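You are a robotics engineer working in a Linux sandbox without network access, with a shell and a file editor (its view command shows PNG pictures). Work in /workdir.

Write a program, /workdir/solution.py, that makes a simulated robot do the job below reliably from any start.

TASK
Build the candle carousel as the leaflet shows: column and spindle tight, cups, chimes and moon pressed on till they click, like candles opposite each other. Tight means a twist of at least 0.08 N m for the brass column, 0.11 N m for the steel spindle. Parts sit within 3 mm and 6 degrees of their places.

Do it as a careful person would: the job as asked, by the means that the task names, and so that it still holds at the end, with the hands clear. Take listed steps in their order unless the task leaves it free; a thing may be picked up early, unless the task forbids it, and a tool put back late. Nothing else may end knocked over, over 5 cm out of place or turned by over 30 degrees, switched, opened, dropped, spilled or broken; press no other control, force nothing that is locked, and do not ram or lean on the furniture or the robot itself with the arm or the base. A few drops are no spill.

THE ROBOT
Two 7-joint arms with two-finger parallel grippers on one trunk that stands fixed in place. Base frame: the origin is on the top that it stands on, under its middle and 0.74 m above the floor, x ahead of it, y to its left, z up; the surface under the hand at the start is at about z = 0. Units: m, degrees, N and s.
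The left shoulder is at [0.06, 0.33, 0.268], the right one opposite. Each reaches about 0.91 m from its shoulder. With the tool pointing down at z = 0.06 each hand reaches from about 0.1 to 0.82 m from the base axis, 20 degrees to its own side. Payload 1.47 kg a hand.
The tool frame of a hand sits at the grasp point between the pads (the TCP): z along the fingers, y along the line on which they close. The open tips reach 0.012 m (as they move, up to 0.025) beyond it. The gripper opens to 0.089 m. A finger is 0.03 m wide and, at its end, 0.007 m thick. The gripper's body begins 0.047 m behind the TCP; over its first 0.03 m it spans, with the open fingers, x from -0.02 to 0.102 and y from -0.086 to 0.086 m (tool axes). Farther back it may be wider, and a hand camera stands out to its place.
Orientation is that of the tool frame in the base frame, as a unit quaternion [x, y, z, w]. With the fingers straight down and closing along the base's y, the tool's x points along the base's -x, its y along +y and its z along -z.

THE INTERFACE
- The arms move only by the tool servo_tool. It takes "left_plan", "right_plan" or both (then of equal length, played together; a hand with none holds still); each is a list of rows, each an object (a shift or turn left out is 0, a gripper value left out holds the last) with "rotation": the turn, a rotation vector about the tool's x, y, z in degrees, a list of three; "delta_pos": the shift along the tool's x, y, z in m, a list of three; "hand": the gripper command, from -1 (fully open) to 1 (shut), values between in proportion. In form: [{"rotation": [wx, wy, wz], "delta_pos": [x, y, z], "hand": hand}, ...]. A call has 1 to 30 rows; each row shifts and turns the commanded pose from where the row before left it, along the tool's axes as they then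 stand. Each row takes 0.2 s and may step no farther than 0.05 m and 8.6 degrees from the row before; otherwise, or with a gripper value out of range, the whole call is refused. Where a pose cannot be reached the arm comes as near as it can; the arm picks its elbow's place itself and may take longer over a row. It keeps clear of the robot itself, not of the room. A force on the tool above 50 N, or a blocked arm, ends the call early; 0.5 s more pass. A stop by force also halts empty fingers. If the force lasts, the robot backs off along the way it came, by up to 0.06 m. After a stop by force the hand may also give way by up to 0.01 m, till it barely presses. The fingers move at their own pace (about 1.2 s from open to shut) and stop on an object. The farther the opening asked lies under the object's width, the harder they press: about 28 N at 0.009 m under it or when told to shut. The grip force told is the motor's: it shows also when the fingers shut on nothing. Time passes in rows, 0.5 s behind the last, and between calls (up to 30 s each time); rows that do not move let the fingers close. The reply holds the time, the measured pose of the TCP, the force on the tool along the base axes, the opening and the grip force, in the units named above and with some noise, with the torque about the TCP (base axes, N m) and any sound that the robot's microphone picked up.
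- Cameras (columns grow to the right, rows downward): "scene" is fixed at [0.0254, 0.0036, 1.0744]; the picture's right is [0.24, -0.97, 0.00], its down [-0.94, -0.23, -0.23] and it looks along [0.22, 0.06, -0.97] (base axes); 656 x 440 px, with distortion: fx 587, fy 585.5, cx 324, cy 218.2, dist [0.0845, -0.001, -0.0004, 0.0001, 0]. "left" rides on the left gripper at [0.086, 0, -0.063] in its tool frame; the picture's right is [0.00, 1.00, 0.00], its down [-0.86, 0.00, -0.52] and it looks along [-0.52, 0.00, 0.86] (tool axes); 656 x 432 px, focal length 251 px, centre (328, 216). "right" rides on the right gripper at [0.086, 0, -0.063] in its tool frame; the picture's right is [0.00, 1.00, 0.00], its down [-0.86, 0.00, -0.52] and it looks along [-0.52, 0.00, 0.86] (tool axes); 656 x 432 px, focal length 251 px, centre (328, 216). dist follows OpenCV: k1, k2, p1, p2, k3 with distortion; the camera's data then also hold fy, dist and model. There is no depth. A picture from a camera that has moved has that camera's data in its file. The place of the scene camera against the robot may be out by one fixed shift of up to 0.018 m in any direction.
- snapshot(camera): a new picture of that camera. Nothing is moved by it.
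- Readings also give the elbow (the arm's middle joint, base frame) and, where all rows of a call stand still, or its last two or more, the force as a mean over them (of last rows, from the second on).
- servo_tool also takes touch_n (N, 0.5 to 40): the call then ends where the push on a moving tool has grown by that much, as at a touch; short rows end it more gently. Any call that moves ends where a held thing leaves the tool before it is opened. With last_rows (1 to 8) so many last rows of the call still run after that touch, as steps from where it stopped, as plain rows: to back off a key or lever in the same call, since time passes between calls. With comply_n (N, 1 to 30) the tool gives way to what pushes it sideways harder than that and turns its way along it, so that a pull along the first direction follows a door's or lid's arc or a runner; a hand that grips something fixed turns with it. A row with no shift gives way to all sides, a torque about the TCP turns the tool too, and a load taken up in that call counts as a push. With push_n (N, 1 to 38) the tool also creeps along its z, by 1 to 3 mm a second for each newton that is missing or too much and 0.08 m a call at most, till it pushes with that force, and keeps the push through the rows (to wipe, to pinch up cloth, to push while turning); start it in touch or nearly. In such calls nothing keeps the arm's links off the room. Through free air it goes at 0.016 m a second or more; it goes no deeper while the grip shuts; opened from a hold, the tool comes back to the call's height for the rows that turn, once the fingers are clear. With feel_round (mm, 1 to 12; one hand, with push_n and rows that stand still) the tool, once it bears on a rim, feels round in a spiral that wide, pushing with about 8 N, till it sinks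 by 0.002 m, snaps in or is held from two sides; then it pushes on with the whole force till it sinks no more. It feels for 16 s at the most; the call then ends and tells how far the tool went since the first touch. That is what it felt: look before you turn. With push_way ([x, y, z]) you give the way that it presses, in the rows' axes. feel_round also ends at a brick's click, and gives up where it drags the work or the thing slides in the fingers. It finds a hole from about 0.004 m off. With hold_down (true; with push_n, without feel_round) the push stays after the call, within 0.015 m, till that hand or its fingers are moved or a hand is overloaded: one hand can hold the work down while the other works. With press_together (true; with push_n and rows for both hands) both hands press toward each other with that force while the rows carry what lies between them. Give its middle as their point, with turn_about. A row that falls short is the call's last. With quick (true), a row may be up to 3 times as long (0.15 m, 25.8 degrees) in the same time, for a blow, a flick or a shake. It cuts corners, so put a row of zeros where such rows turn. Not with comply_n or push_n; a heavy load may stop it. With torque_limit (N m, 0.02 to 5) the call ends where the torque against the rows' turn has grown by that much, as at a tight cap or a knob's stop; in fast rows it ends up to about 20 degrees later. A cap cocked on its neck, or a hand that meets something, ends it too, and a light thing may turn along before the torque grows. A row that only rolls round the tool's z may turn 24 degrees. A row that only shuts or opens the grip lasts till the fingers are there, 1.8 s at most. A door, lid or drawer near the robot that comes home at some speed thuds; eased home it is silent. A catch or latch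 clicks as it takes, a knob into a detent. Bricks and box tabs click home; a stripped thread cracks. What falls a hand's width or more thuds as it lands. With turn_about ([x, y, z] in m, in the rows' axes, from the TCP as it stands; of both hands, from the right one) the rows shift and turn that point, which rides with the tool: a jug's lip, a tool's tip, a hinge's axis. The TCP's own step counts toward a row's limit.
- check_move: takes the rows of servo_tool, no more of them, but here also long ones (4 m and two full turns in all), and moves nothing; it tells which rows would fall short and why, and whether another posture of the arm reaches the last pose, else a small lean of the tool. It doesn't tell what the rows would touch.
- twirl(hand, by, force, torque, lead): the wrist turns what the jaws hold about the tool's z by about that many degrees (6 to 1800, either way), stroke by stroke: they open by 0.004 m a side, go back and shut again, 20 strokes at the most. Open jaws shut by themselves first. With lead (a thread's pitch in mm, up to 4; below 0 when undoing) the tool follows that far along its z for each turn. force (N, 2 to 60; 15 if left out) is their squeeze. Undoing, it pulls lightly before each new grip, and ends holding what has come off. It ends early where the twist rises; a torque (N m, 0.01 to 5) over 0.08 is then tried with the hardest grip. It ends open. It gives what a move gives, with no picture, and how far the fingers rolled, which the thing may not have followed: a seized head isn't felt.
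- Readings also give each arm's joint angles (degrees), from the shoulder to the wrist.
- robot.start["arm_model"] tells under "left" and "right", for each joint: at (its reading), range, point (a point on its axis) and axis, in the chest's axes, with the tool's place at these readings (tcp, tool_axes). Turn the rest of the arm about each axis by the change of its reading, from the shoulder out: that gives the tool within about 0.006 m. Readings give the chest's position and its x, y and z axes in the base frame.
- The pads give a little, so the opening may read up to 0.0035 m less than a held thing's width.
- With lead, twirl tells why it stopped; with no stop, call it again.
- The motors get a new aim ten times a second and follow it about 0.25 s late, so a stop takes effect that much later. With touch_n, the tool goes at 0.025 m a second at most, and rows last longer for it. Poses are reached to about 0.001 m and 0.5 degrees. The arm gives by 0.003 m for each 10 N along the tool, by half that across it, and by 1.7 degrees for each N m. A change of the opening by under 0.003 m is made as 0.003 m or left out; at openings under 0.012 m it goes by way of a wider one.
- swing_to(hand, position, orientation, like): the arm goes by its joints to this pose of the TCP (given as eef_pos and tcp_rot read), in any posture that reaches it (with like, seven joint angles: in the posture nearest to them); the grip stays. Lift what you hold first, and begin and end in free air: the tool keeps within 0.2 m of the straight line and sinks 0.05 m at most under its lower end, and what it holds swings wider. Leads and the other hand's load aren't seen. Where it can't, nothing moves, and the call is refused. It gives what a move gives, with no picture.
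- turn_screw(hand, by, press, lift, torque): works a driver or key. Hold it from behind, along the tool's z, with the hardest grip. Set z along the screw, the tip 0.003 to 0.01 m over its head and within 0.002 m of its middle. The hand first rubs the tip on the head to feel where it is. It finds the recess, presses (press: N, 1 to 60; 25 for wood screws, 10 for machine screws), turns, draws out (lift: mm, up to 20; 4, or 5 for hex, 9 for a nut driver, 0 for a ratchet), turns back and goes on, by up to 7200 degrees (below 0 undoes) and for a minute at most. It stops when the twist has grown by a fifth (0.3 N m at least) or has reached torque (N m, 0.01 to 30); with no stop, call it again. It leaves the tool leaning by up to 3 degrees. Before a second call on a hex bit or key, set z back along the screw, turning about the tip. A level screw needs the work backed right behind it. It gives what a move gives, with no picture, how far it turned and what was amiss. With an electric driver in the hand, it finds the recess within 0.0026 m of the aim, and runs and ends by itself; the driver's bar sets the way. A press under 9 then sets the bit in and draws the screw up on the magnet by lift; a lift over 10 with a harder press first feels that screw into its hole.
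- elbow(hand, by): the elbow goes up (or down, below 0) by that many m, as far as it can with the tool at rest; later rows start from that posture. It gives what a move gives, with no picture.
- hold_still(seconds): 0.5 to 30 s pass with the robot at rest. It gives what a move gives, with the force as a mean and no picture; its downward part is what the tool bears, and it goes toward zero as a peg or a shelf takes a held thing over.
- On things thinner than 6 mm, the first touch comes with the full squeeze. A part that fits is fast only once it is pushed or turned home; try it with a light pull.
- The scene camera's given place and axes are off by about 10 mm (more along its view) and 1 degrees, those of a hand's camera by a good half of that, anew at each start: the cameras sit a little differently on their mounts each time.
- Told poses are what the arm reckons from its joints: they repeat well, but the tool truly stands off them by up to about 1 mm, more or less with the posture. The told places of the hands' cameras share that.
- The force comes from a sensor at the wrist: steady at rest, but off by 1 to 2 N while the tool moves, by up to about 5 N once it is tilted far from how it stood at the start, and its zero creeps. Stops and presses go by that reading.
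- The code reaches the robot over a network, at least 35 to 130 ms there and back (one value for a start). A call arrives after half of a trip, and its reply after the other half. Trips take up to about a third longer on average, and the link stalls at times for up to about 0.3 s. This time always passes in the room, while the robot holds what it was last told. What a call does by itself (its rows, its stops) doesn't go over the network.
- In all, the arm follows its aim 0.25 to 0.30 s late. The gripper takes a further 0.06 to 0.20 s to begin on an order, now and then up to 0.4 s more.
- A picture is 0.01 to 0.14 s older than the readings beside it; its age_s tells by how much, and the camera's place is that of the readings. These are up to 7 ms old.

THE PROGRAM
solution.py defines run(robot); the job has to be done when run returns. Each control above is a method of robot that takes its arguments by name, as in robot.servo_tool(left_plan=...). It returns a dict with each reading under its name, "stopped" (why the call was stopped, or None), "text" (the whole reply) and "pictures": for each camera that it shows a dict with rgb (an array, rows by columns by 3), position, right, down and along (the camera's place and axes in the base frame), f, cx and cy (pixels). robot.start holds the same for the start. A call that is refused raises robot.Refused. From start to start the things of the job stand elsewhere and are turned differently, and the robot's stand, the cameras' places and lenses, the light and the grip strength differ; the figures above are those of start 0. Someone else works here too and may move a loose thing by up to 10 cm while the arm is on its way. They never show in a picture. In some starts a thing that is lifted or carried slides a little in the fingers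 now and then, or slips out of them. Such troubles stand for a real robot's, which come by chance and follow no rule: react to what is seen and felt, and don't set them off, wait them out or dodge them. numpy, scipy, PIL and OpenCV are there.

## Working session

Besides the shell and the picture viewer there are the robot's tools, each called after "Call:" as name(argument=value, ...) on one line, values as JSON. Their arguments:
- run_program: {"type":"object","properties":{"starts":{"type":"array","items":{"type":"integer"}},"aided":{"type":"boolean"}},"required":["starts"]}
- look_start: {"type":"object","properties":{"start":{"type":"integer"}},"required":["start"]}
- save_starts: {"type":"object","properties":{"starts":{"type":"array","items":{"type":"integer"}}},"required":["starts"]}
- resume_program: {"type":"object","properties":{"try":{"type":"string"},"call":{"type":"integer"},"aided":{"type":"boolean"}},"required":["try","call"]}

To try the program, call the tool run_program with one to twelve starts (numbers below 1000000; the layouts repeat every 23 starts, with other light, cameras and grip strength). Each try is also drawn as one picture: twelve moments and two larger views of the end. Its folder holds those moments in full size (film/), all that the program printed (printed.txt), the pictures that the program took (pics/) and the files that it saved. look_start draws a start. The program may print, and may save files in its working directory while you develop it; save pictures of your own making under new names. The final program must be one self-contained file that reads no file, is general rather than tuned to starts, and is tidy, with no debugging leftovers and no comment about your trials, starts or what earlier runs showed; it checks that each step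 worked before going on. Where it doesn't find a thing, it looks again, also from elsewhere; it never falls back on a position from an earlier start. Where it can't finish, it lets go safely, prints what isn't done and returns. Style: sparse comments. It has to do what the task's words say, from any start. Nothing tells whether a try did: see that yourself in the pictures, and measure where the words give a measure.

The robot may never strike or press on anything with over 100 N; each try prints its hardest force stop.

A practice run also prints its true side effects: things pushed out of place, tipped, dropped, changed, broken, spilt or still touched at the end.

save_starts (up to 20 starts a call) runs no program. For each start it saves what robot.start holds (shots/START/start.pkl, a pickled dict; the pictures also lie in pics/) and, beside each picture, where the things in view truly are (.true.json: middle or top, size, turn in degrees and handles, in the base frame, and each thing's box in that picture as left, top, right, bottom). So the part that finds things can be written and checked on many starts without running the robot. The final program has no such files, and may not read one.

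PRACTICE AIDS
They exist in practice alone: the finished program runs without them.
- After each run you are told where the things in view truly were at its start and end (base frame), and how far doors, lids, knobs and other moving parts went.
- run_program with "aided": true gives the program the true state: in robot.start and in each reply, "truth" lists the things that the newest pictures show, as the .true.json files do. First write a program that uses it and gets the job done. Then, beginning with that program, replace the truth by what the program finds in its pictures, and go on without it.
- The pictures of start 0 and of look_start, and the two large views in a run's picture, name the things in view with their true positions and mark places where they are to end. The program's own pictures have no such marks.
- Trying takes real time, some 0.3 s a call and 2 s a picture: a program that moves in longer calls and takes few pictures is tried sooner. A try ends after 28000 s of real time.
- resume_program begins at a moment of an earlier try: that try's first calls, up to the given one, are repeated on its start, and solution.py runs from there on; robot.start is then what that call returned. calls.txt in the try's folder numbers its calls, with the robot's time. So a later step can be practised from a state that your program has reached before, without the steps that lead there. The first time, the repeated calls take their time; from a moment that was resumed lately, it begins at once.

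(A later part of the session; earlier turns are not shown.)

```bash
cd /workdir && cat dev/src/g_hand.py dev/src/k_plan.py
```

```text
# ---------------------------------------------------------------- the hands

CAMERA_TURN = Rotation.from_euler("zy", [90, -31.15], degrees=True).as_matrix()
CAMERA_PLACE = {"left": (0.0862, 0, -0.0639), "right": (0.0862, 0, -0.0617)}
WIDE = 0.0887


class Trouble(Exception):
    """A step that didn't work."""


class Hand:
    """T is the tool as the joints tell it, aim as it is commanded; sag leads from T to where it truly hangs."""

    def __init__(self, cell, name, model):
        self.cell, self.name, self.side = cell, name, 1 if name == "left" else -1
        self.arm = Arm(model, shift(*cell.robot.start["chest position"]))
        self.camera, self.mount = frame(CAMERA_TURN, CAMERA_PLACE[name]), Pose()
        self.held = self.grip = self.grasp = self.aim = None
        self.trail, self.shunned = [], []
        self.sag, self.zero, self.ceiling, self.backing = np.eye(4), np.zeros(3), 0.0, 0.0

    @property
    def other(self):
        return self.cell.hands[OTHER[self.name]]

    @property
    def tool(self):
        return self.T @ self.sag

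    def read(self, reply):
        def reading(what):
            return np.array(reply[f"{self.name}_{what}"])

        self.q, self.opening = reading("joint angles"), float(reading("opening"))
        self.T = frame(Rotation.from_quat(reading("tcp_rot")).as_matrix(), reading("eef_pos"))
        self.moment = reading("moment")
        self.force = np.array(reply.get(f"{self.name}_mean force", reading("contact_force")))
        if self.aim is None or apart(self.aim, self.T)[0] > 0.005 + 0.0004 * norm(self.force):
            self.aim = self.T
        if self.held:
            self.held.T = self.tool @ self.grip

    def gripper(self):
        return Body(gripper_shape(round(self.opening / MM)), self.tool)

    def load(self):
        return self.held and Body(self.held.shape, self.grip)

    def row_to(self, T):
        """One row, as finely as the arm takes it."""
        step = untwist(inv(self.aim) @ T)
        by, about = step[:3].round(4), np.degrees(step[3:]).round(1)
        self.aim = self.aim @ twist(np.r_[by, np.radians(about)])
        return {"delta_pos": by.tolist(), "rotation": about.tolist()}

    def servo(self, poses, rest=0, **options):
        """Commands the poses one after the other; tells whether a limit among the options ended that."""
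        poses = poses + [None] * rest
        for i in range(0, len(poses), 30):
            start = self.aim
            rows = [{} if T is None else self.row_to(T) for T in poses[i:i + 30]]
            end = self.aim
            reply = self.cell.call("servo_tool", **{f"{self.name}_plan": rows}, **options)
            stopped = reply["stopped"]
            if "out of reach" in reply["text"] and not stopped and apart(end, self.T)[0] > 0.003:
                self.aim = self.T
                self.shunned.append(self.q)
                raise Trouble(f"the {self.name} hand fell short of its aim")
            if stopped and "row's line" in stopped:
                run, gone = end[:3, 3] - start[:3, 3], self.T[:3, 3] - start[:3, 3]
                self.aim = between(start, end, gone @ run / (run @ run + 1e-12))
            elif stopped:
                self.aim = self.T
            if stopped and "asked" not in stopped:
                raise Trouble(f"the {self.name} hand was stopped: {stopped}")
            if stopped:
                return True
        return False

    def line(self, target, step=0.04, **options):
        return self.servo(steps(self.aim, target @ inv(self.sag), step, 8), **options)

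    def move(self, by, **options):
        return self.line(moved(self.aim @ self.sag, by), **options)

    def roll(self, degrees, lead=0.0, **options):
        turns = np.linspace(0, degrees, int(abs(degrees) / 23.8) + 2)[1:]
        return self.servo([self.aim @ turn(EZ, a) @ shift(0, 0, lead * a / 360) for a in turns], **options)

    def free_roll(self, way):
        """How far the tool can roll in one of the two ways."""
        rising = way * self.arm.axes[6] @ self.arm.tool[:3, 2] > 0
        room = (self.arm.high[6] - self.q[6] if rising else self.q[6] - self.arm.low[6]) - 25
        space = Space(self, skip=[p for p in self.cell.parts if norm(p.T[:2, 3] - self.T[:2, 3]) < 0.01])
        blocked = [a - 15 for a in np.arange(15, room + 15, 15) if space.tool(self.T @ turn(EZ, way * a), self.opening) < 0]
        return way * max(0, min([room, *blocked]))

    def jaws(self, opening):
        if abs(opening - self.opening) > 0.002 or not opening:
            command = float(np.clip(1 - 2 * opening / WIDE, -1, 1))
            self.cell.call("servo_tool", **{f"{self.name}_plan": [{"hand": command}]})

    def close_on(self, part, grasp):
        self.zero = self.force
        self.jaws(0)
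        if not -0.003 < self.opening - grasp.width < 0.002:
            width = self.opening
            self.cell.misses.append(Part(part.kind, part.T, part.shape))
            self.jaws(max(grasp.wide, width + 0.008))
            raise Trouble(f"the fingers closed to {width / MM:.0f} mm, not on the {part.kind}")
        grip = inv(self.tool) @ part.T
        self.grip = shift(y=-apply(grip, grasp.centre)[1]) @ grip
        self.held, self.grasp, part.shape = part, grasp, shape_of(part.kind)

    def let_go(self):
        self.held = None
        self.jaws(self.grasp.loose)

    def lift(self, height, pivot=None):
        """Lifts the part gently. One that stands in a hole is first set upright about the pivot, and rocked if it binds."""
        start, tilts = self.tool, [np.eye(4)] * 2
        if pivot is not None:
            rocks = [turn(EX, 0)] + [turn(axis, a) for axis in (EX, EY) for a in (2, -2)]
            tilts = [shift(*pivot) @ rock @ aligning(self.held.T[:3, 2], EZ) @ shift(*-pivot) for rock in rocks]
        for tilt in tilts:
            if max(apart(tilt @ start, self.tool) / np.array([MM, 0.8])) > 1:
                self.line(tilt @ start, step=0.003, rest=2)
            if not self.move(height * EZ, step=0.002, rest=2, touch_n=4.5) and self.force[2] > self.zero[2] - 3.5:
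                return
        self.line(start, rest=2)
        kind = self.held.kind
        self.let_go()
        raise Trouble(f"the {kind} is caught")

    def shove(self, goal, most):
        """Presses down in small steps, giving way sideways, until it clicks, is past the goal or has that force."""
        for _ in range(24):
            force, miss = self.force - self.zero, goal[:3, 3] - self.tool[:3, 3]
            if self.cell.clicked or force[2] > most or miss[2] > (0.005 if most > 20 else -0.0004):
                break
            aside = 0.14 * MM * force + 0.5 * (miss - miss.clip(-0.5 * MM, 0.5 * MM))
            self.move((*aside[:2], -0.0018 if most > 20 else -0.0012), rest=2)
        self.line(moved(self.tool, 0.0003 * EZ), step=0.005, rest=2)

    def tug(self):
        """Tells by a light pull whether the held part is fast."""
        start = self.tool[2, 3]
        for _ in range(12):
            self.move(MM * EZ, rest=2)
            if (pull := self.zero[2] - self.force[2]) > 2.5:
                self.move(-0.3 * MM * pull * EZ)
                return True
            if self.tool[2, 3] > start + 0.0035:
                break
        return False

    def swing(self, q):
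        self.aim, self.sag = self.arm.pose(q)[0], np.eye(4)
        try:
            reply = self.cell.call("swing_to", hand=self.name, position=self.aim[:3, 3].tolist(), like=q.tolist(),
                                   orientation=Rotation.from_matrix(self.aim[:3, :3]).as_quat().tolist())
        except self.cell.robot.Refused:
            self.aim = self.T
            return False
        if reply["stopped"]:
            self.aim = self.T
            raise Trouble(f"the {self.name} hand was stopped: {reply['stopped']}")
        return True

    def glide(self, goal):
        """Joint-wise straight to the goal, in as many swings as keep the tool near its chords."""
        path = self.arm.pose(np.linspace(self.q, goal, 13))[:, :3, 3]
        bulge = norm(np.cross(path - path[0], unit(path[-1] - path[0] + 1e-6))).max()
        sag = min(path[0, 2], path[-1, 2]) - path[:, 2].min()
        if bulge < 0.16 and sag < 0.035 and self.swing(goal):
            return np.abs(goal - self.q).max() < 20
        middle = (self.q + goal) / 2
        return np.abs(goal - self.q).max() > 12 and self.glide(middle) and self.glide(goal)

    def withdraw(self):
        """Backs out of where the fingers are and rises to the height from which the hand came down."""
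        backing, self.backing = self.backing, 0.0
        if backing:
            self.move(-backing * self.T[:3, 2], step=0.015)
        if self.ceiling > self.T[2, 3] + 0.003:
            self.move((self.ceiling - self.T[2, 3]) * EZ, step=0.025 if self.held else 0.035)
        self.ceiling = 0.0

    def travel(self, way, effort=300):
        """Goes to the top of the way, above all loose things; tells whether it got there."""
        self.withdraw()
        space = Space(self, extra=[slab((-300, 900), (-900, 900), (0, self.cell.level() / MM - 12))])
        for goals in (way.postures[:3], way.postures[3:6], way.postures[:3]):
            route = len(goals) and space.route(goals, self.opening, self.load(), effort)
            if route:
                self.trail = [self.q, *route]
                arrived = all(self.glide(q) for q in route)
                distance, turned = apart(way.poses[0], self.T)
                if arrived or distance < 0.004 and turned < 2 and len(space.tracks(self.q[None], way.poses)[0]):
                    self.ceiling = way.poses[0][2, 3]
                    return True
        return False

    def follow(self, way):
        if not (way and self.travel(way)):
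            raise Trouble(f"the {self.name} hand found no free way")

    def park(self, busy=None):
        """Goes aside; farther if the other hand is to be busy at a point on this side."""
        self.withdraw()
        spots = [(0.3, 0.32, 0.3), (0.2, 0.68, 0.3), (0.52, 0.36, 0.42), (0.2, 0.36, 0.6)]
        if busy is not None and busy[1] * self.side > 0.1:
            spots = [spots[2], spots[3]] if busy[0] < 0.3 else [spots[1], spots[3]]
        places = [moved(pointing(-yaw * self.side, 60 * (z > 0.5)), (x, y * self.side, z))
                  for x, y, z in spots for yaw in (30, -30, 90)]
        if any(apart(T, self.T)[0] < 0.01 for T in places):
            return
        space = Space(self)
        ways = filter(None, (space.way([T], self.opening, self.load()) for T in places))
        if not any(self.travel(way) for way in itertools.islice(ways, 4)):
            raise Trouble(f"the {self.name} hand found no way aside")

    def facing(self, point, distance, attitude):
        """The tool's pose in which the camera sees the point clear of the fingers."""
        camera = attitude @ self.camera
        return moved(attitude, point - distance * camera[:3, :3] @ unit((0, -0.24, 1)) - camera[:3, 3])

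    def snap(self):
        view = View(self.cell.call("snapshot", camera=self.name)["pictures"][self.name], self.mount)
        self.sag = inv(self.T) @ view.told @ inv(self.camera)
        place = shift(0, self.opening / 2, tip_of(self.opening))
        view.fingers = [Body(shape_of("finger"), self.tool @ turn(EZ, a) @ place) for a in (0, 180)]
        view.gripper = Body(gripper_shape(round(self.opening / MM), camera=False), self.tool)
        view.screens = [self.other.gripper()]
        view.screens += [Body(Balls(h.arm.balls(h.q)[0], BALL_RADIUS)) for h in (self, self.other)]
        if self.held:
            self.held.T = self.tool @ self.grip
        return view

    def calibrate(self, view):
        """Finds where the camera sits on the hand from the dark outline of the fingers."""
        lines = []
        for finger in view.fingers:
            index, trust = view.contour(finger, most=140)
            lines.append(view.lines(finger, index[(trust == 1) & (finger.shape.at[index, 2] > -0.025)]))
        local, _, normal = map(np.vstack, zip(*lines))
        guesses = np.array(list(itertools.product(np.arange(-0.022, 0.023, 0.002), repeat=3)))
        uv, light = view.pixels(local - guesses[:, None]), np.log(view.rgb.mean(2) + 8)
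        contrast = np.clip(view.sample(uv + 4 * normal, light) - view.sample(uv - 4 * normal, light), 0, 0.7)
        self.mount.T = self.mount.T @ shift(*guesses[contrast.mean(1).argmax()])
        fit([(view, finger) for finger in view.fingers], {self.mount: doubt(6, 0.7)}, reaches=(6, 4, 3, 2, 1.5))


# ---------------------------------------------------------------- choosing grasps, seats and viewpoints

PARKED = np.array([-4.0, -49, 4, 144, 3, 85, 148])


def picks(hand, part, grasps, usable):
    """The usable grasps that the hand can take on the part as it lies: cost, grasp, way and length of the run-in."""
    cell, space, options = hand.cell, Space(hand, skip=[part]), []
    resting = moved(part.T, np.clip(-hovering(part.shape, part.T[None], cell.floor)[0], 0, 0.002) * EZ)
    for grasp in grasps:
        tool = resting @ grasp.T
        if tool[2, 2] < -0.35 and (spare := space.tool(tool, grasp.width)) > 0:
            if (spare := min(spare, space.tool(tool, grasp.wide))) > 0:
                cost = grasp.cost + 2 * (1 + tool[2, 2]) + cramped(spare) / 2 + cell.luck()
                options.append((cost + abs(wrapped(yaw_of(tool @ inv(hand.T)))) / 360, grasp, tool))
    for cost, grasp, tool in (option for option in ranked(options) if usable(option[1])):
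        hang = apply(tool, gripper_shape(round(grasp.width / MM)).corners)[:, 2].min() - part.skin()[:, 2].min()
        for run in (0.03, 0.1):
            start = tool @ shift(0, 0, -run)
            if space.sweep([tool, start], grasp.wide) > 0:
                poses = [start, tool, moved(tool, 0.06 * EZ)]
                if way := space.way(poses, grasp.wide, above=cell.level() + max(0, hang), margin=0.001):
                    yield cost + way.cost, grasp, way, run
                    break


def drags(hand, part):
    """Where the shut fingertips can bear on the part to draw it into the open: cost, pose, shift and way."""
    cell, space, skin, shut = hand.cell, Space(hand, skip=[part]), part.skin(), gripper_shape(0)
    shifts = circle(0.05, 0, n=16)
    shifts = [by for by in shifts if min(space.around(part.shape, moved(part.T, s * by + 0.004 * EZ), 0) for s in (0.2, 0.6, 1)) > 0]
    options = []
    for point, yaw, lean, aside in itertools.product(part.skin(60), range(0, 360, 15), (0, 20, 35, 45), (-0.005, 0.005)):
        attitude = pointing(yaw, lean)
        tool = moved(attitude, point - apply(attitude, (0.015 if lean else 2.4 * aside, aside, tip_of(0))))
        if shut.depth(apply(inv(tool), skin)).min() > -MM and (spare := space.tool(tool, 0)) > 0:
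            options.append((40 * (point[2] + norm((point - skin.mean(0))[:2])) + lean / 40 + cramped(spare) + cell.luck(), tool))
    shifts.sort(key=lambda by: -cell.openness(skin + by, part).mean())
    for cost, tool in ranked(options):
        for by in shifts[:4]:
            end = moved(tool, by)
            if space.sweep([tool, end, moved(end, 0.08 * EZ)], 0) > 0 and (way := space.way([tool, end], 0, margin=-MM)):
                yield cost + way.cost, tool, by, way
                break


def seatings(hand, part, grasp, grip, other_q=None):
    """The seats on which the hand can set the part in this grip: cost, host, seat and way."""
    cell, joint = hand.cell, JOINTS[part.kind]
    space, others, options = Space(hand, [part], (), other_q), cell.solids(part), []
    weights = sum(vane.seat[:2, 0] for vane in cell.fitted("vane"))
    for (host, spot), yaw in itertools.product(cell.seats(part.kind), range(0, 360, joint.yaw)):
        seat = spot @ turn(EZ, yaw)
        tool = host.T @ seat @ inv(grip)
        spare = space.tool(tool, grasp.loose)
        if spare > -0.001 and (spare := min(spare, space.tool(tool, grasp.width))) > -0.001:
            eye = apply(tool, hand.camera[:3, 3]) + 0.02 * EZ
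            mouth = apply(host.T @ seat, circle(0.007, joint.clear * MM + 0.003, n=8))
            cost = cramped(spare) + 2 * hidden(eye, mouth, [o for o in others if o is not host]).mean()
            cost += abs(wrapped(yaw_of(tool @ inv(hand.T)))) / 720 + 2 * max(0, hand.side * tool[1, 2])
            options.append((cost + (norm(weights + seat[:2, 0]) if part.kind == "vane" else 0), host, seat, tool))
    for cost, host, seat, tool in ranked(options):
        hover = moved(tool, (joint.clear + 6) * MM * EZ)
        if way := space.way([hover, tool], grasp.loose, Body(shape_of(part.kind), grip), cell.top() + 0.008, -0.001):
            yield cost + way.cost, host, seat, way


def fitting_costs(hand, part):
    """A function that gives the cost of fitting the part from a hold, with the other hand parked; inf if it can't be."""
    costs = {}

    def cost(hold):
        if hold.family not in costs:
            costs[hold.family] = (cheapest(seatings(hand, part, hold, inv(hold.T), PARKED), 2) or [np.inf])[0]
        return costs[hold.family]

    return cost


def takeovers(kind, grasp, grip, fitting):
    """The holds that this grip leaves free for the other hand, with their costs."""
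    shut, wide = (Body(gripper_shape(round(opening / MM)), inv(grip)) for opening in (grasp.width, grasp.wide))
    for hold in holds_of(kind):
        spare = np.inf if fitting(hold) < np.inf else 0
        for back, fingers in ((0, shut), (0, wide), (0.02, shut), (0.05, shut)):
            if spare > 0.0025:
                spare = min(spare, clearance(Body(gripper_shape(round(hold.wide / MM)), hold.T @ shift(0, 0, -back)), fingers))
        if spare > 0.0025:
            yield hold.cost + cramped(spare) + fitting(hold), hold


def meetings(giver, part, grasp, grip, fitting):
    """Where the other hand can take the part over in a hold: cost, hold, the giver's pose and its way."""
    taker, load, space = giver.other, Body(shape_of(part.kind), grip), Space(giver, skip=[part])
    for cost, hold in ranked(takeovers(part.kind, grasp, grip, fitting))[:4]:
        mine, theirs = inv(grip)[:3, 2], hold.T[:3, 2]
        across = unit(theirs - mine) * giver.side
        up = unit(np.cross(across, np.cross(-mine - theirs + 1e-3 * hold.T[:3, 0], across)))
        level = frame(np.array([np.cross(across, up), across, up]))
        places = [(z / 0.1 + abs(y - 0.17 * giver.side) / 0.3 + (abs(yaw) + abs(pitch) + abs(roll)) / 70,
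                   moved(turn(EZ, yaw) @ turn(EY, pitch) @ turn(EX, roll) @ level @ shift(*-hold.centre), (x, y, z)))
                  for x in (0.3, 0.38) for y in (-0.2, 0, 0.2) for z in (0.14, 0.19, 0.26, 0.34)
                  for yaw in (0, -35, 35) for pitch in (0, -35, 35) for roll in (0, -20, 20)]
        tries = 0
        for extra, T in ranked(places):
            tool, start = T @ inv(grip), T @ hold.T @ shift(0, 0, -0.05)
            if tries > 25 or min(space.tool(tool, grasp.wide, load), space.tool(start, hold.wide)) < 0.015:
                continue
            tries += 1
            way = space.way([tool, tool @ shift(0, 0, -0.05)], grasp.wide, load)
            if way and apart(way.poses[0], tool)[0] < 0.03:
                posture = giver.arm.follow(way.postures[:1], way.poses[:2])[0, -1]
                theirs = Space(taker, [part], (), posture, grasp.width).way([start, T @ hold.T], hold.wide, margin=0.001)
                if theirs:
                    yield cost + extra + way.cost + theirs.cost, hold, tool, way._replace(postures=way.postures[:1])
                    tries += 8


def viewpoints(hand, points, distance, heading, leans, unlike, subjects):
    """Poses from which the hand's camera sees the points, from another side than the eyes in unlike; with their ways."""
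    space, middle, options = Space(hand), points.mean(0), []
    others = [*hand.cell.solids(*subjects), *hand.cell.room[1:], hand.other.gripper(),
              Body(Balls(hand.other.arm.balls(hand.other.q)[0], BALL_RADIUS))]
    for yaw, (number, lean) in itertools.product(range(0, 360, 20), enumerate(leans)):
        eye = apply(hand.facing(middle, distance, pointing(heading + yaw, lean)), hand.camera[:3, 3])
        cost = 5 * hidden(eye, points, others).mean() + abs(wrapped(yaw)) / 120 + 0.25 * number
        cost += sum(max(0, 55 - angle(eye - middle, other - middle)) / 12 for other in unlike)
        options += [(cost + 3 * (far - 1), hand.facing(middle, distance * far, pointing(heading + yaw, lean)))
                    for far in (1, 1.2, 1.5, 1.8)]
    for cost, T in ranked(options):
        if space.tool(T, hand.opening) > 0.018 and (way := space.way([T], hand.opening, margin=0.014)) and way.cost < 3.5:
            yield T, way
```

```bash
cd /workdir && cat dev/src/a_geo.py dev/src/b_shape.py dev/src/c_parts.py
```

```text
"""Builds the candle carousel with two arms, guided by the hand cameras."""
import collections
import copy
import functools
import itertools

import cv2
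import numpy as np
from scipy.linalg import block_diag
from scipy.spatial import ConvexHull, cKDTree
from scipy.spatial.transform import Rotation

MM = 0.001
HANDS = ("left", "right")
OTHER = {"left": "right", "right": "left"}
EX, EY, EZ = np.eye(3)


# ---------------------------------------------------------------- geometry

def unit(v):
    v = np.asarray(v, float)
    return v / np.maximum(np.linalg.norm(v, axis=-1, keepdims=True), 1e-12)


def norm(v):
    return np.linalg.norm(v, axis=-1)


def frame(rot=None, pos=(0, 0, 0)):
    T = np.eye(4)
    if rot is not None:
        T[:3, :3] = rot
    T[:3, 3] = pos
    return T


def shift(x=0.0, y=0.0, z=0.0):
    return frame(None, (x, y, z))


def turn(axis, degrees):
    return frame(Rotation.from_rotvec(unit(axis) * np.radians(degrees)).as_matrix())


def twist(v):
    return frame(Rotation.from_rotvec(v[3:6]).as_matrix(), v[:3])


def untwist(T):
    return np.r_[T[:3, 3], Rotation.from_matrix(T[:3, :3]).as_rotvec()]


def inv(T):
    return frame(T[:3, :3].T, -T[:3, :3].T @ T[:3, 3])


def apply(T, points):
    return np.asarray(points, float) @ T[:3, :3].T + T[:3, 3]


def moved(T, by):
    return shift(*by) @ T


def angle(a, b):
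    return np.degrees(np.arccos(np.clip(np.sum(unit(a) * unit(b), -1), -1, 1)))


def apart(A, B):
    """Distance and angle between two poses."""
    v = untwist(inv(A) @ B)
    return norm(v[:3]), np.degrees(norm(v[3:]))


def yaw_of(T):
    return np.degrees(np.arctan2(T[1, 0] - T[0, 1], T[0, 0] + T[1, 1]))


def tilt_of(T):
    return angle(T[:3, 2], EZ)


def upright(pos, yaw=0.0):
    return moved(turn(EZ, yaw), pos)


def aligning(a, b):
    """The smallest rotation that takes direction a to b."""
    axis = np.cross(a, b)
    if norm(axis) < 1e-9:
        axis = np.cross(a, [0.6, 0.48, 0.64])
    return turn(axis, angle(a, b))


def between(A, B, s):
    rot = Rotation.from_matrix(A[:3, :3].T @ B[:3, :3]).as_rotvec()
    return frame(A[:3, :3] @ Rotation.from_rotvec(rot * s).as_matrix(), A[:3, 3] + s * (B[:3, 3] - A[:3, 3]))


def steps(A, B, length, degrees):
    distance, turned = apart(A, B)
    n = int(max(1, np.ceil(distance / length - 1e-6), np.ceil(turned / degrees - 1e-6)))
    return [between(A, B, (i + 1) / n) for i in range(n)]


def alike(A, B):
    distance, turned = apart(A, B)
    return distance < 0.007 and turned < 9


def wrapped(degrees):
    return (degrees + 180) % 360 - 180


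def cross_matrix(w):
    return np.array([[0, -w[2], w[1]], [w[2], 0, -w[0]], [-w[1], w[0], 0]])


DOWN = frame(np.diag([-1.0, 1.0, -1.0]))


def pointing(yaw, lean=0.0, roll=0.0):
    """Tool pointing down with its camera behind it as seen along yaw, leaning forward and sideways."""
    return turn(EZ, yaw) @ turn(EY, -lean) @ turn(EX, roll) @ DOWN


# ---------------------------------------------------------------- shapes (sizes in mm)

def circle(r, z, x=0.0, y=0.0, n=32):
    a = np.arange(n) * 2 * np.pi / n
    return np.c_[x + r * np.cos(a), y + r * np.sin(a), np.full(n, z)]


def lathe(*profile, x=0.0, y=0.0, n=24):
    return np.vstack([circle(r, z, x, y, n) for r, z in profile])


def rod(r, z0, z1, **where):
    return lathe((r, z0), (r, z1), **where)


def block(xs, ys, zs):
    return np.array(list(itertools.product(xs, ys, zs)), float)


def square(half, z, x=0.0):
    return np.array([(x + half, half, z), (x - half, half, z), (x - half, -half, z), (x + half, -half, z)])


def along(a, b, spacing):
    n = max(1, round(norm(b - a) / spacing))
    return a + (np.arange(n)[:, None] + 0.5) / n * (b - a)


def sphere(n):
    z, a = 1 - (2 * np.arange(n) + 1) / n, 2.39996 * np.arange(n)
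    return np.c_[np.sqrt(1 - z * z) * np.cos(a), np.sqrt(1 - z * z) * np.sin(a), z]


SIGHTS = sphere(160)


def outside(planes, first, points):
    """How far each point is outside of each group of planes; first tells where the groups begin."""
    heights = np.float32(planes[:, :3]) @ np.float32(points).reshape(-1, 3).T + np.float32(planes[:, 3:])
    groups = [heights[a:b].max(0) for a, b in zip(first, [*first[1:], None])]
    return np.array(groups).T.reshape(*np.shape(points)[:-1], len(first))


class Solid:
    """A union of convex pieces, each given by its corners."""

    def __init__(self, pieces, spacing=5.0):
        self.pieces = [np.asarray(p) * MM for p in pieces]
        self.hulls = [ConvexHull(p) for p in self.pieces]
        planes = [h.equations[np.unique(h.equations.round(5), axis=0, return_index=True)[1]] for h in self.hulls]
        self.planes, self.first = np.vstack(planes), np.cumsum([0] + [len(p) for p in planes[:-1]])
        self.corners = np.vstack(self.pieces)
        self.middle = (self.corners.min(0) + self.corners.max(0)) / 2
        self.radius = norm(self.corners - self.middle).max()
        skin = np.vstack([self.corners] + [along(a, b, spacing * MM) for a, b, *_ in self.ridges()])
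        self.skin = skin[np.unique(np.floor(skin / (spacing * MM)), axis=0, return_index=True)[1]]

    def ridges(self):
        """Ends of each edge, the normals of its two faces, and its piece."""
        for number, (points, hull) in enumerate(zip(self.pieces, self.hulls)):
            for i, (corners, beside) in enumerate(zip(hull.simplices, hull.neighbors)):
                for k, j in enumerate(beside):
                    n1, n2 = hull.equations[i, :3], hull.equations[j, :3]
                    if j > i and n1 @ n2 < 0.9998:
                        yield points[corners[k - 1]], points[corners[k - 2]], n1, n2, number

    def depth(self, points):
        return outside(self.planes, self.first, points)

    def crossing(self, eye, points):
        """Where the lines from the eye (0) through the points (1) enter the solid; inf where they miss."""
        slope = ((points - eye) @ self.planes[:, :3].T).astype(np.float32)
        room = -(self.planes[:, :3] @ eye + self.planes[:, 3] + 0.1 * MM).astype(np.float32)
        t = room / np.where(np.abs(slope) < 1e-9, np.float32(1e-9), slope)
        enter = np.maximum.reduceat(np.where(slope < 0, t, 0), self.first, 1)
        leave = np.minimum.reduceat(np.where(slope < 0, np.inf, t), self.first, 1)
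        return np.where(enter < leave, enter, np.inf).min(1)


class Balls:
    def __init__(self, centres, radii):
        self.centres, self.radii, self.middle = centres, radii, centres.mean(0)
        self.radius = (norm(centres - self.middle) + radii).max()

    def crossing(self, eye, points):
        ahead = unit(points - eye) @ (self.centres - eye).T
        inside = self.radii ** 2 - norm(self.centres - eye) ** 2 + ahead ** 2
        enter = ahead - np.sqrt(np.maximum(inside, 0))
        return np.where((inside > 0) & (enter > 0), enter, np.inf).min(1) / norm(points - eye)


class Shape(Solid):
    """A solid with samples along every edge that can show in a picture.

    marks are (outline, face normal, tone): holes and painted lines, darker (-1) or brighter (+1) inside.
    """

    def __init__(self, pieces, marks=(), tone=0, spacing=1.3):
        super().__init__(pieces, 2.5 * spacing)
        rows = []
        for a, b, n1, n2, number in self.ridges():
            rest = unit(b - a), n1, n2, unit(n1 + n2), (n1 @ n2 < 0.5, tone, number)
            rows += [(p, *rest) for p in along(a, b, spacing * MM)]
        for outline, normal, mark_tone in marks:
            outline, normal = np.asarray(outline) * MM, np.asarray(normal, float)
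            for a, b in zip(outline, np.roll(outline, -1, 0)):
                out = unit(np.cross(b - a, normal))
                out *= np.sign(out @ (a - outline.mean(0)))
                rows += [(p, unit(b - a), normal, normal, out, (2, mark_tone, -1)) for p in along(a, b, spacing * MM)]
        rows = np.array(rows)
        mine = np.arange(len(pieces)) == rows[:, 5, 2:3]
        ways = rows[:, 4], rows[:, 2] - 0.9 * rows[:, 3], rows[:, 3] - 0.9 * rows[:, 2]
        buried = np.any([np.where(mine, 1, self.depth(rows[:, 0] + 0.15 * MM * w)).min(1) < 0 for w in ways], 0)
        rows = rows[np.where(rows[:, 5, 0] == 2, self.depth(rows[:, 0]).min(1) > -0.2 * MM, ~buried)]
        self.at, self.tangent, self.n1, self.n2, self.out = rows[:, :5].transpose(1, 0, 2).copy()
        self.crease, self.tone = rows[:, 5, 0], rows[:, 5, 1]
        self.turned = self.depth(apply(turn(EZ, 33), self.corners)).min(1).max() > MM

    def contour(self, eye, most=260):
        """The edge samples seen from the eye, and how surely each shows: 1 on the outer outline."""
        sight = eye - self.at
        f1, f2 = (sight * self.n1).sum(1) > 0, (sight * self.n2).sum(1) > 0
        index = np.flatnonzero((f1 != f2) | (f1 & (self.crease > 0)))
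        index = index[np.linspace(0, len(index) - 1, min(len(index), most)).astype(int)]
        hit = self.crossing(eye, self.at[index] + 0.25 * MM * self.out[index] * (self.crease[index, None] < 2))
        index, hit = index[hit > 1], hit[hit > 1]
        rim = (f1 != f2)[index]
        clear = (rim & ((hit - 1) * norm(sight[index]) > 3 * MM)) | (self.crease[index] == 2)
        return index, np.where(rim & np.isinf(hit), 1, np.where(clear, 0.6, 0.2))

    def tones(self, index, trust):
        return self.tone[index] * ((trust == 1) | (self.crease[index] == 2))

    def silhouettes(self):
        """For each of SIGHTS: points on the outer outline, their outward normals and the outline's length."""
        points, normals, lengths = [], [], []
        for sight in SIGHTS:
            index, trust = self.contour(self.middle + sight * max(0.25, 2 * self.radius), 160)
            index = index[trust == 1] if (trust == 1).any() else index
            across = np.cross(self.tangent[index], sight)
            run = np.cumsum(norm(across))
            picks = np.searchsorted(run, (np.arange(28) + 0.5) / 28 * run[-1])
            index, across = index[picks], unit(across[picks])
            points.append(self.at[index])
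            normals.append(across * np.sign((across * self.out[index]).sum(1, keepdims=True)))
            flat = self.corners @ aligning(EZ, sight)[:3, :2]
            lengths.append(ConvexHull(flat).area)
        return np.float32(points), np.float32(normals), np.array(lengths) / np.max(lengths)

    def rests(self):
        """The shape's own directions that can point down when it lies still, and a share for each."""
        centre = np.average([p.mean(0) for p in self.pieces], 0, [h.volume for h in self.hulls])
        faces = ConvexHull(self.corners - centre).equations
        faces = faces[np.unique(faces.round(3), axis=0, return_index=True)[1]]
        feet = -faces[:, 3:] * faces[:, :3]
        steady = ((feet @ faces[:, :3].T + faces[:, 3]).max(1) < 0.7 * MM) & (faces[:, 3] > -0.02)
        downs = np.vstack([-EZ, faces[steady, :3]])
        alike = downs @ downs.T > 0.85 if self.turned else np.abs(downs[:, 2] - downs[:, 2:]) < 0.2
        share = 1 / alike.sum(1) + (np.arange(len(downs)) == 0)
        return downs, share / share.sum()


# ---------------------------------------------------------------- the parts and the gripper (sizes in mm)

def base_plan():
    pins = [rod(2.6, 13, 22.6, x=58 * np.cos(a), y=58 * np.sin(a), n=12) for a in np.radians([45, 135, 225, 315])]
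    rings = [(circle(r, 14, n=64), EZ, tone) for r, tone in ((72.3, 1), (70, -1), (19.8, 1), (17.5, -1))]
    return [lathe((77.8, 2.5), (77.8, 9.6), (72.5, 14), n=96), rod(2.9, 13, 24.6, n=12), *pins], rings, 0, 2


def bar_plan():
    pins = [rod(2.4, 6, 17.7, x=x, n=10) for x in (-41, 41)]
    holes = [(circle(4, 13.5, n=16), EZ, 0), (circle(4, 0, n=16), -EZ, 0)]
    return [block((-48.3, 48.3), (-5.6, 5.6), (0, 6.7)), rod(8.8, 0, 13.5), *pins], holes


def hub_plan():
    turns = [turn(EZ, 72 * k) for k in range(5)]
    sockets = [apply(T, block((12.9, 24.7), (-5.9, 5.9), (5, 19.2))) for T in turns]
    mouths = [(apply(T, square(3.15, 19.2, 18.8)), EZ, -1) for T in turns]
    return [rod(25.9, 3.6, 6.6, n=48), rod(9.1, 0, 21.7), rod(2.5, 20, 33.3, n=12), *sockets], mouths


def vane_plan():
    outline = ((12.5, 5.2), (54.3, 15.5), (60.6, 14.8), (65.9, 10.3), (71, 3.2))
    blade = [(x, side * half, z) for x, half in outline for side in (-1, 1) for z in (-0.6, 0.6)]
    return [block((-2.7, 2.7), (-2.9, 2.9), (-13.8, 1)), block((-2.7, 13.1), (-2.9, 2.9), (0, 13)),
            apply(shift(0, 0, 6.75) @ turn(EX, 28), blade)], ()


def moon_plan():
    outer, inner = np.radians(np.linspace(52, 310, 13)), np.radians(np.linspace(76.5, 285.5, 13))
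    outer = np.c_[2.2 + 13.8 * np.cos(outer), 30.9 + 13.8 * np.sin(outer)]
    inner = np.c_[8.1 + 11.1 * np.cos(inner), 31 + 11.1 * np.sin(inner)]
    crescent = [[(x, y, z) for x, z in (*outer[k:k + 2], *inner[k:k + 2]) for y in (-1.73, 1.73)] for k in range(12)]
    return [rod(6.83, 0, 15.6), *crescent], [bore()]


def bore(r=3.0):
    return circle(r, 0, n=12), -EZ, -1


def plan_of(name):
    """The convex pieces, the marks, the tone and the sample spacing."""
    return {
        "base": base_plan, "bar": bar_plan, "hub": hub_plan, "vane": vane_plan, "moon": moon_plan,
        "column": lambda: ([rod(8.85, 0, 74.5), rod(3.85, 74, 87.5, n=16), lathe((2.7, 86), (2.7, 97.5), (1.7, 98.5), n=16)],
                           [bore()]),
        "spindle": lambda: ([lathe((7.85, 0), (7.95, 39), (2.9, 51)), lathe((1.9, 50), (1.9, 69.8), (0.9, 71.7), n=12)],
                            [bore()]),
        "chime": lambda: ([lathe((16.75, 0), (16.75, 1), (15.85, 5), (12.8, 10.5), (6.8, 15.4), n=32), rod(5.9, 14, 27.7)],
                          [bore(), (circle(6, 0), -EZ, 1)]),
        "cup": lambda: ([rod(8.45, 0, 12), rod(16, 11.4, 13, n=32), rod(9.8, 12, 27.5)],
                        [bore(), (circle(7.2, 27.5, n=24), EZ, 0)]),
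        "candle": lambda: ([lathe((6.4, 0), (6.4, 93.7), (2.3, 99.3))], (), 0, 1.6),
        "board": lambda: ([block((-145, 145), (-120, 120), (17.5, 18))], (), 1, 5),
        "leaflet": lambda: ([np.vstack([block((x, x + 1), (-210.5, 210.5), (z,)) for x, z in ((0, 0.5), (146, 258))])],
                            (), 1, 7),
        "finger": lambda: ([np.vstack([block((-15.1, 15.1), (0.15, 7), (-37, -1.3)), block((-13.9, 13.9), (0.15, 7), (-0.1,))]),
                            block((-7.4, 7.4), (6, 13.7), (-37, -10.5))], (), -1),
    }[name]()


@functools.cache
def shape_of(kind, above=-99):
    """The shape of a thing, or what shows of it above a level when it stands in a hole."""
    pieces, *rest = plan_of(kind.split()[-1])
    return Shape([np.maximum(piece, (-999, -999, above)) for piece in pieces], *rest)


# Each kind of part: what it may look like, how many there are, and its level at the top of a board's hole.
KINDS = {"hub": ("brass", 1, None), "cup": ("brass", 4, None), "column": ("brass", 1, 10), "moon": ("brass", 1, None),
         "chime": ("copper", 2, None), "purple candle": ("purple", 2, 14), "bar": ("black", 1, None),
         "vane": ("pale", 5, -1.5), "white candle": ("pale", 2, 14), "spindle": ("dull pale", 1, 10)}


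def knuckle_angle(opening):
    return np.arccos((opening / 2 - 0.009) / 0.055) - np.arctan2(42.04, 35.46)


def tip_of(opening):
    """How far the finger tips reach beyond the TCP."""
    a = knuckle_angle(opening)
    return 0.012 + 0.03546 * np.sin(a) + 0.04204 * (np.cos(a) - 1)


@functools.cache
def gripper_shape(millimetres, camera=True):
    """Two pads, two backings, then the links, the body, the camera and the wrist."""
    h, tip = millimetres / 2, tip_of(millimetres * MM) / MM
    knee = apply(turn(EX, np.degrees(knuckle_angle(millimetres * MM))), (0, 45, 18))[1:] + (35, -91)

    def link(half, r, *joints):
        return np.vstack([circle(r, x, y, z, n=8)[:, [2, 0, 1]] for y, z in joints for x in (-half, half)])

    finger = [block((-15.2, 15.2), (h, h + 7), (tip - 40, tip)), block((-7.5, 7.5), (h + 6, h + 14), (tip - 42, tip - 10)),
              link(15, 8, (20, -76), (h + 11, tip - 46)), link(9, 9, (h + 11, tip - 46), (h + 26, tip - 61)),
              link(9, 9, (35, -91), knee, (h + 26, tip - 61))]
    body = [np.vstack([block((-22, 28), (-44, 44), (-47,)), block((-24, 30), (-53, 53), (-70,)),
                       lathe((38, -100), (38, -150), n=12), block((-24, 24), (-53, 53), (-120,))]),
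            block((-58, -30), (-18, 18), (-128, -83)), block((76, 108), (-16, 16), (-104, -68)),
            np.vstack([block((30,), (-14, 14), (-132, -112)), block((95,), (-14, 14), (-108, -88))]),
            rod(40, -280, -150, n=8)]
    return Solid([p * (1, side, 1) for p in finger for side in (1, -1)] + body[:5 if camera else 2])
```

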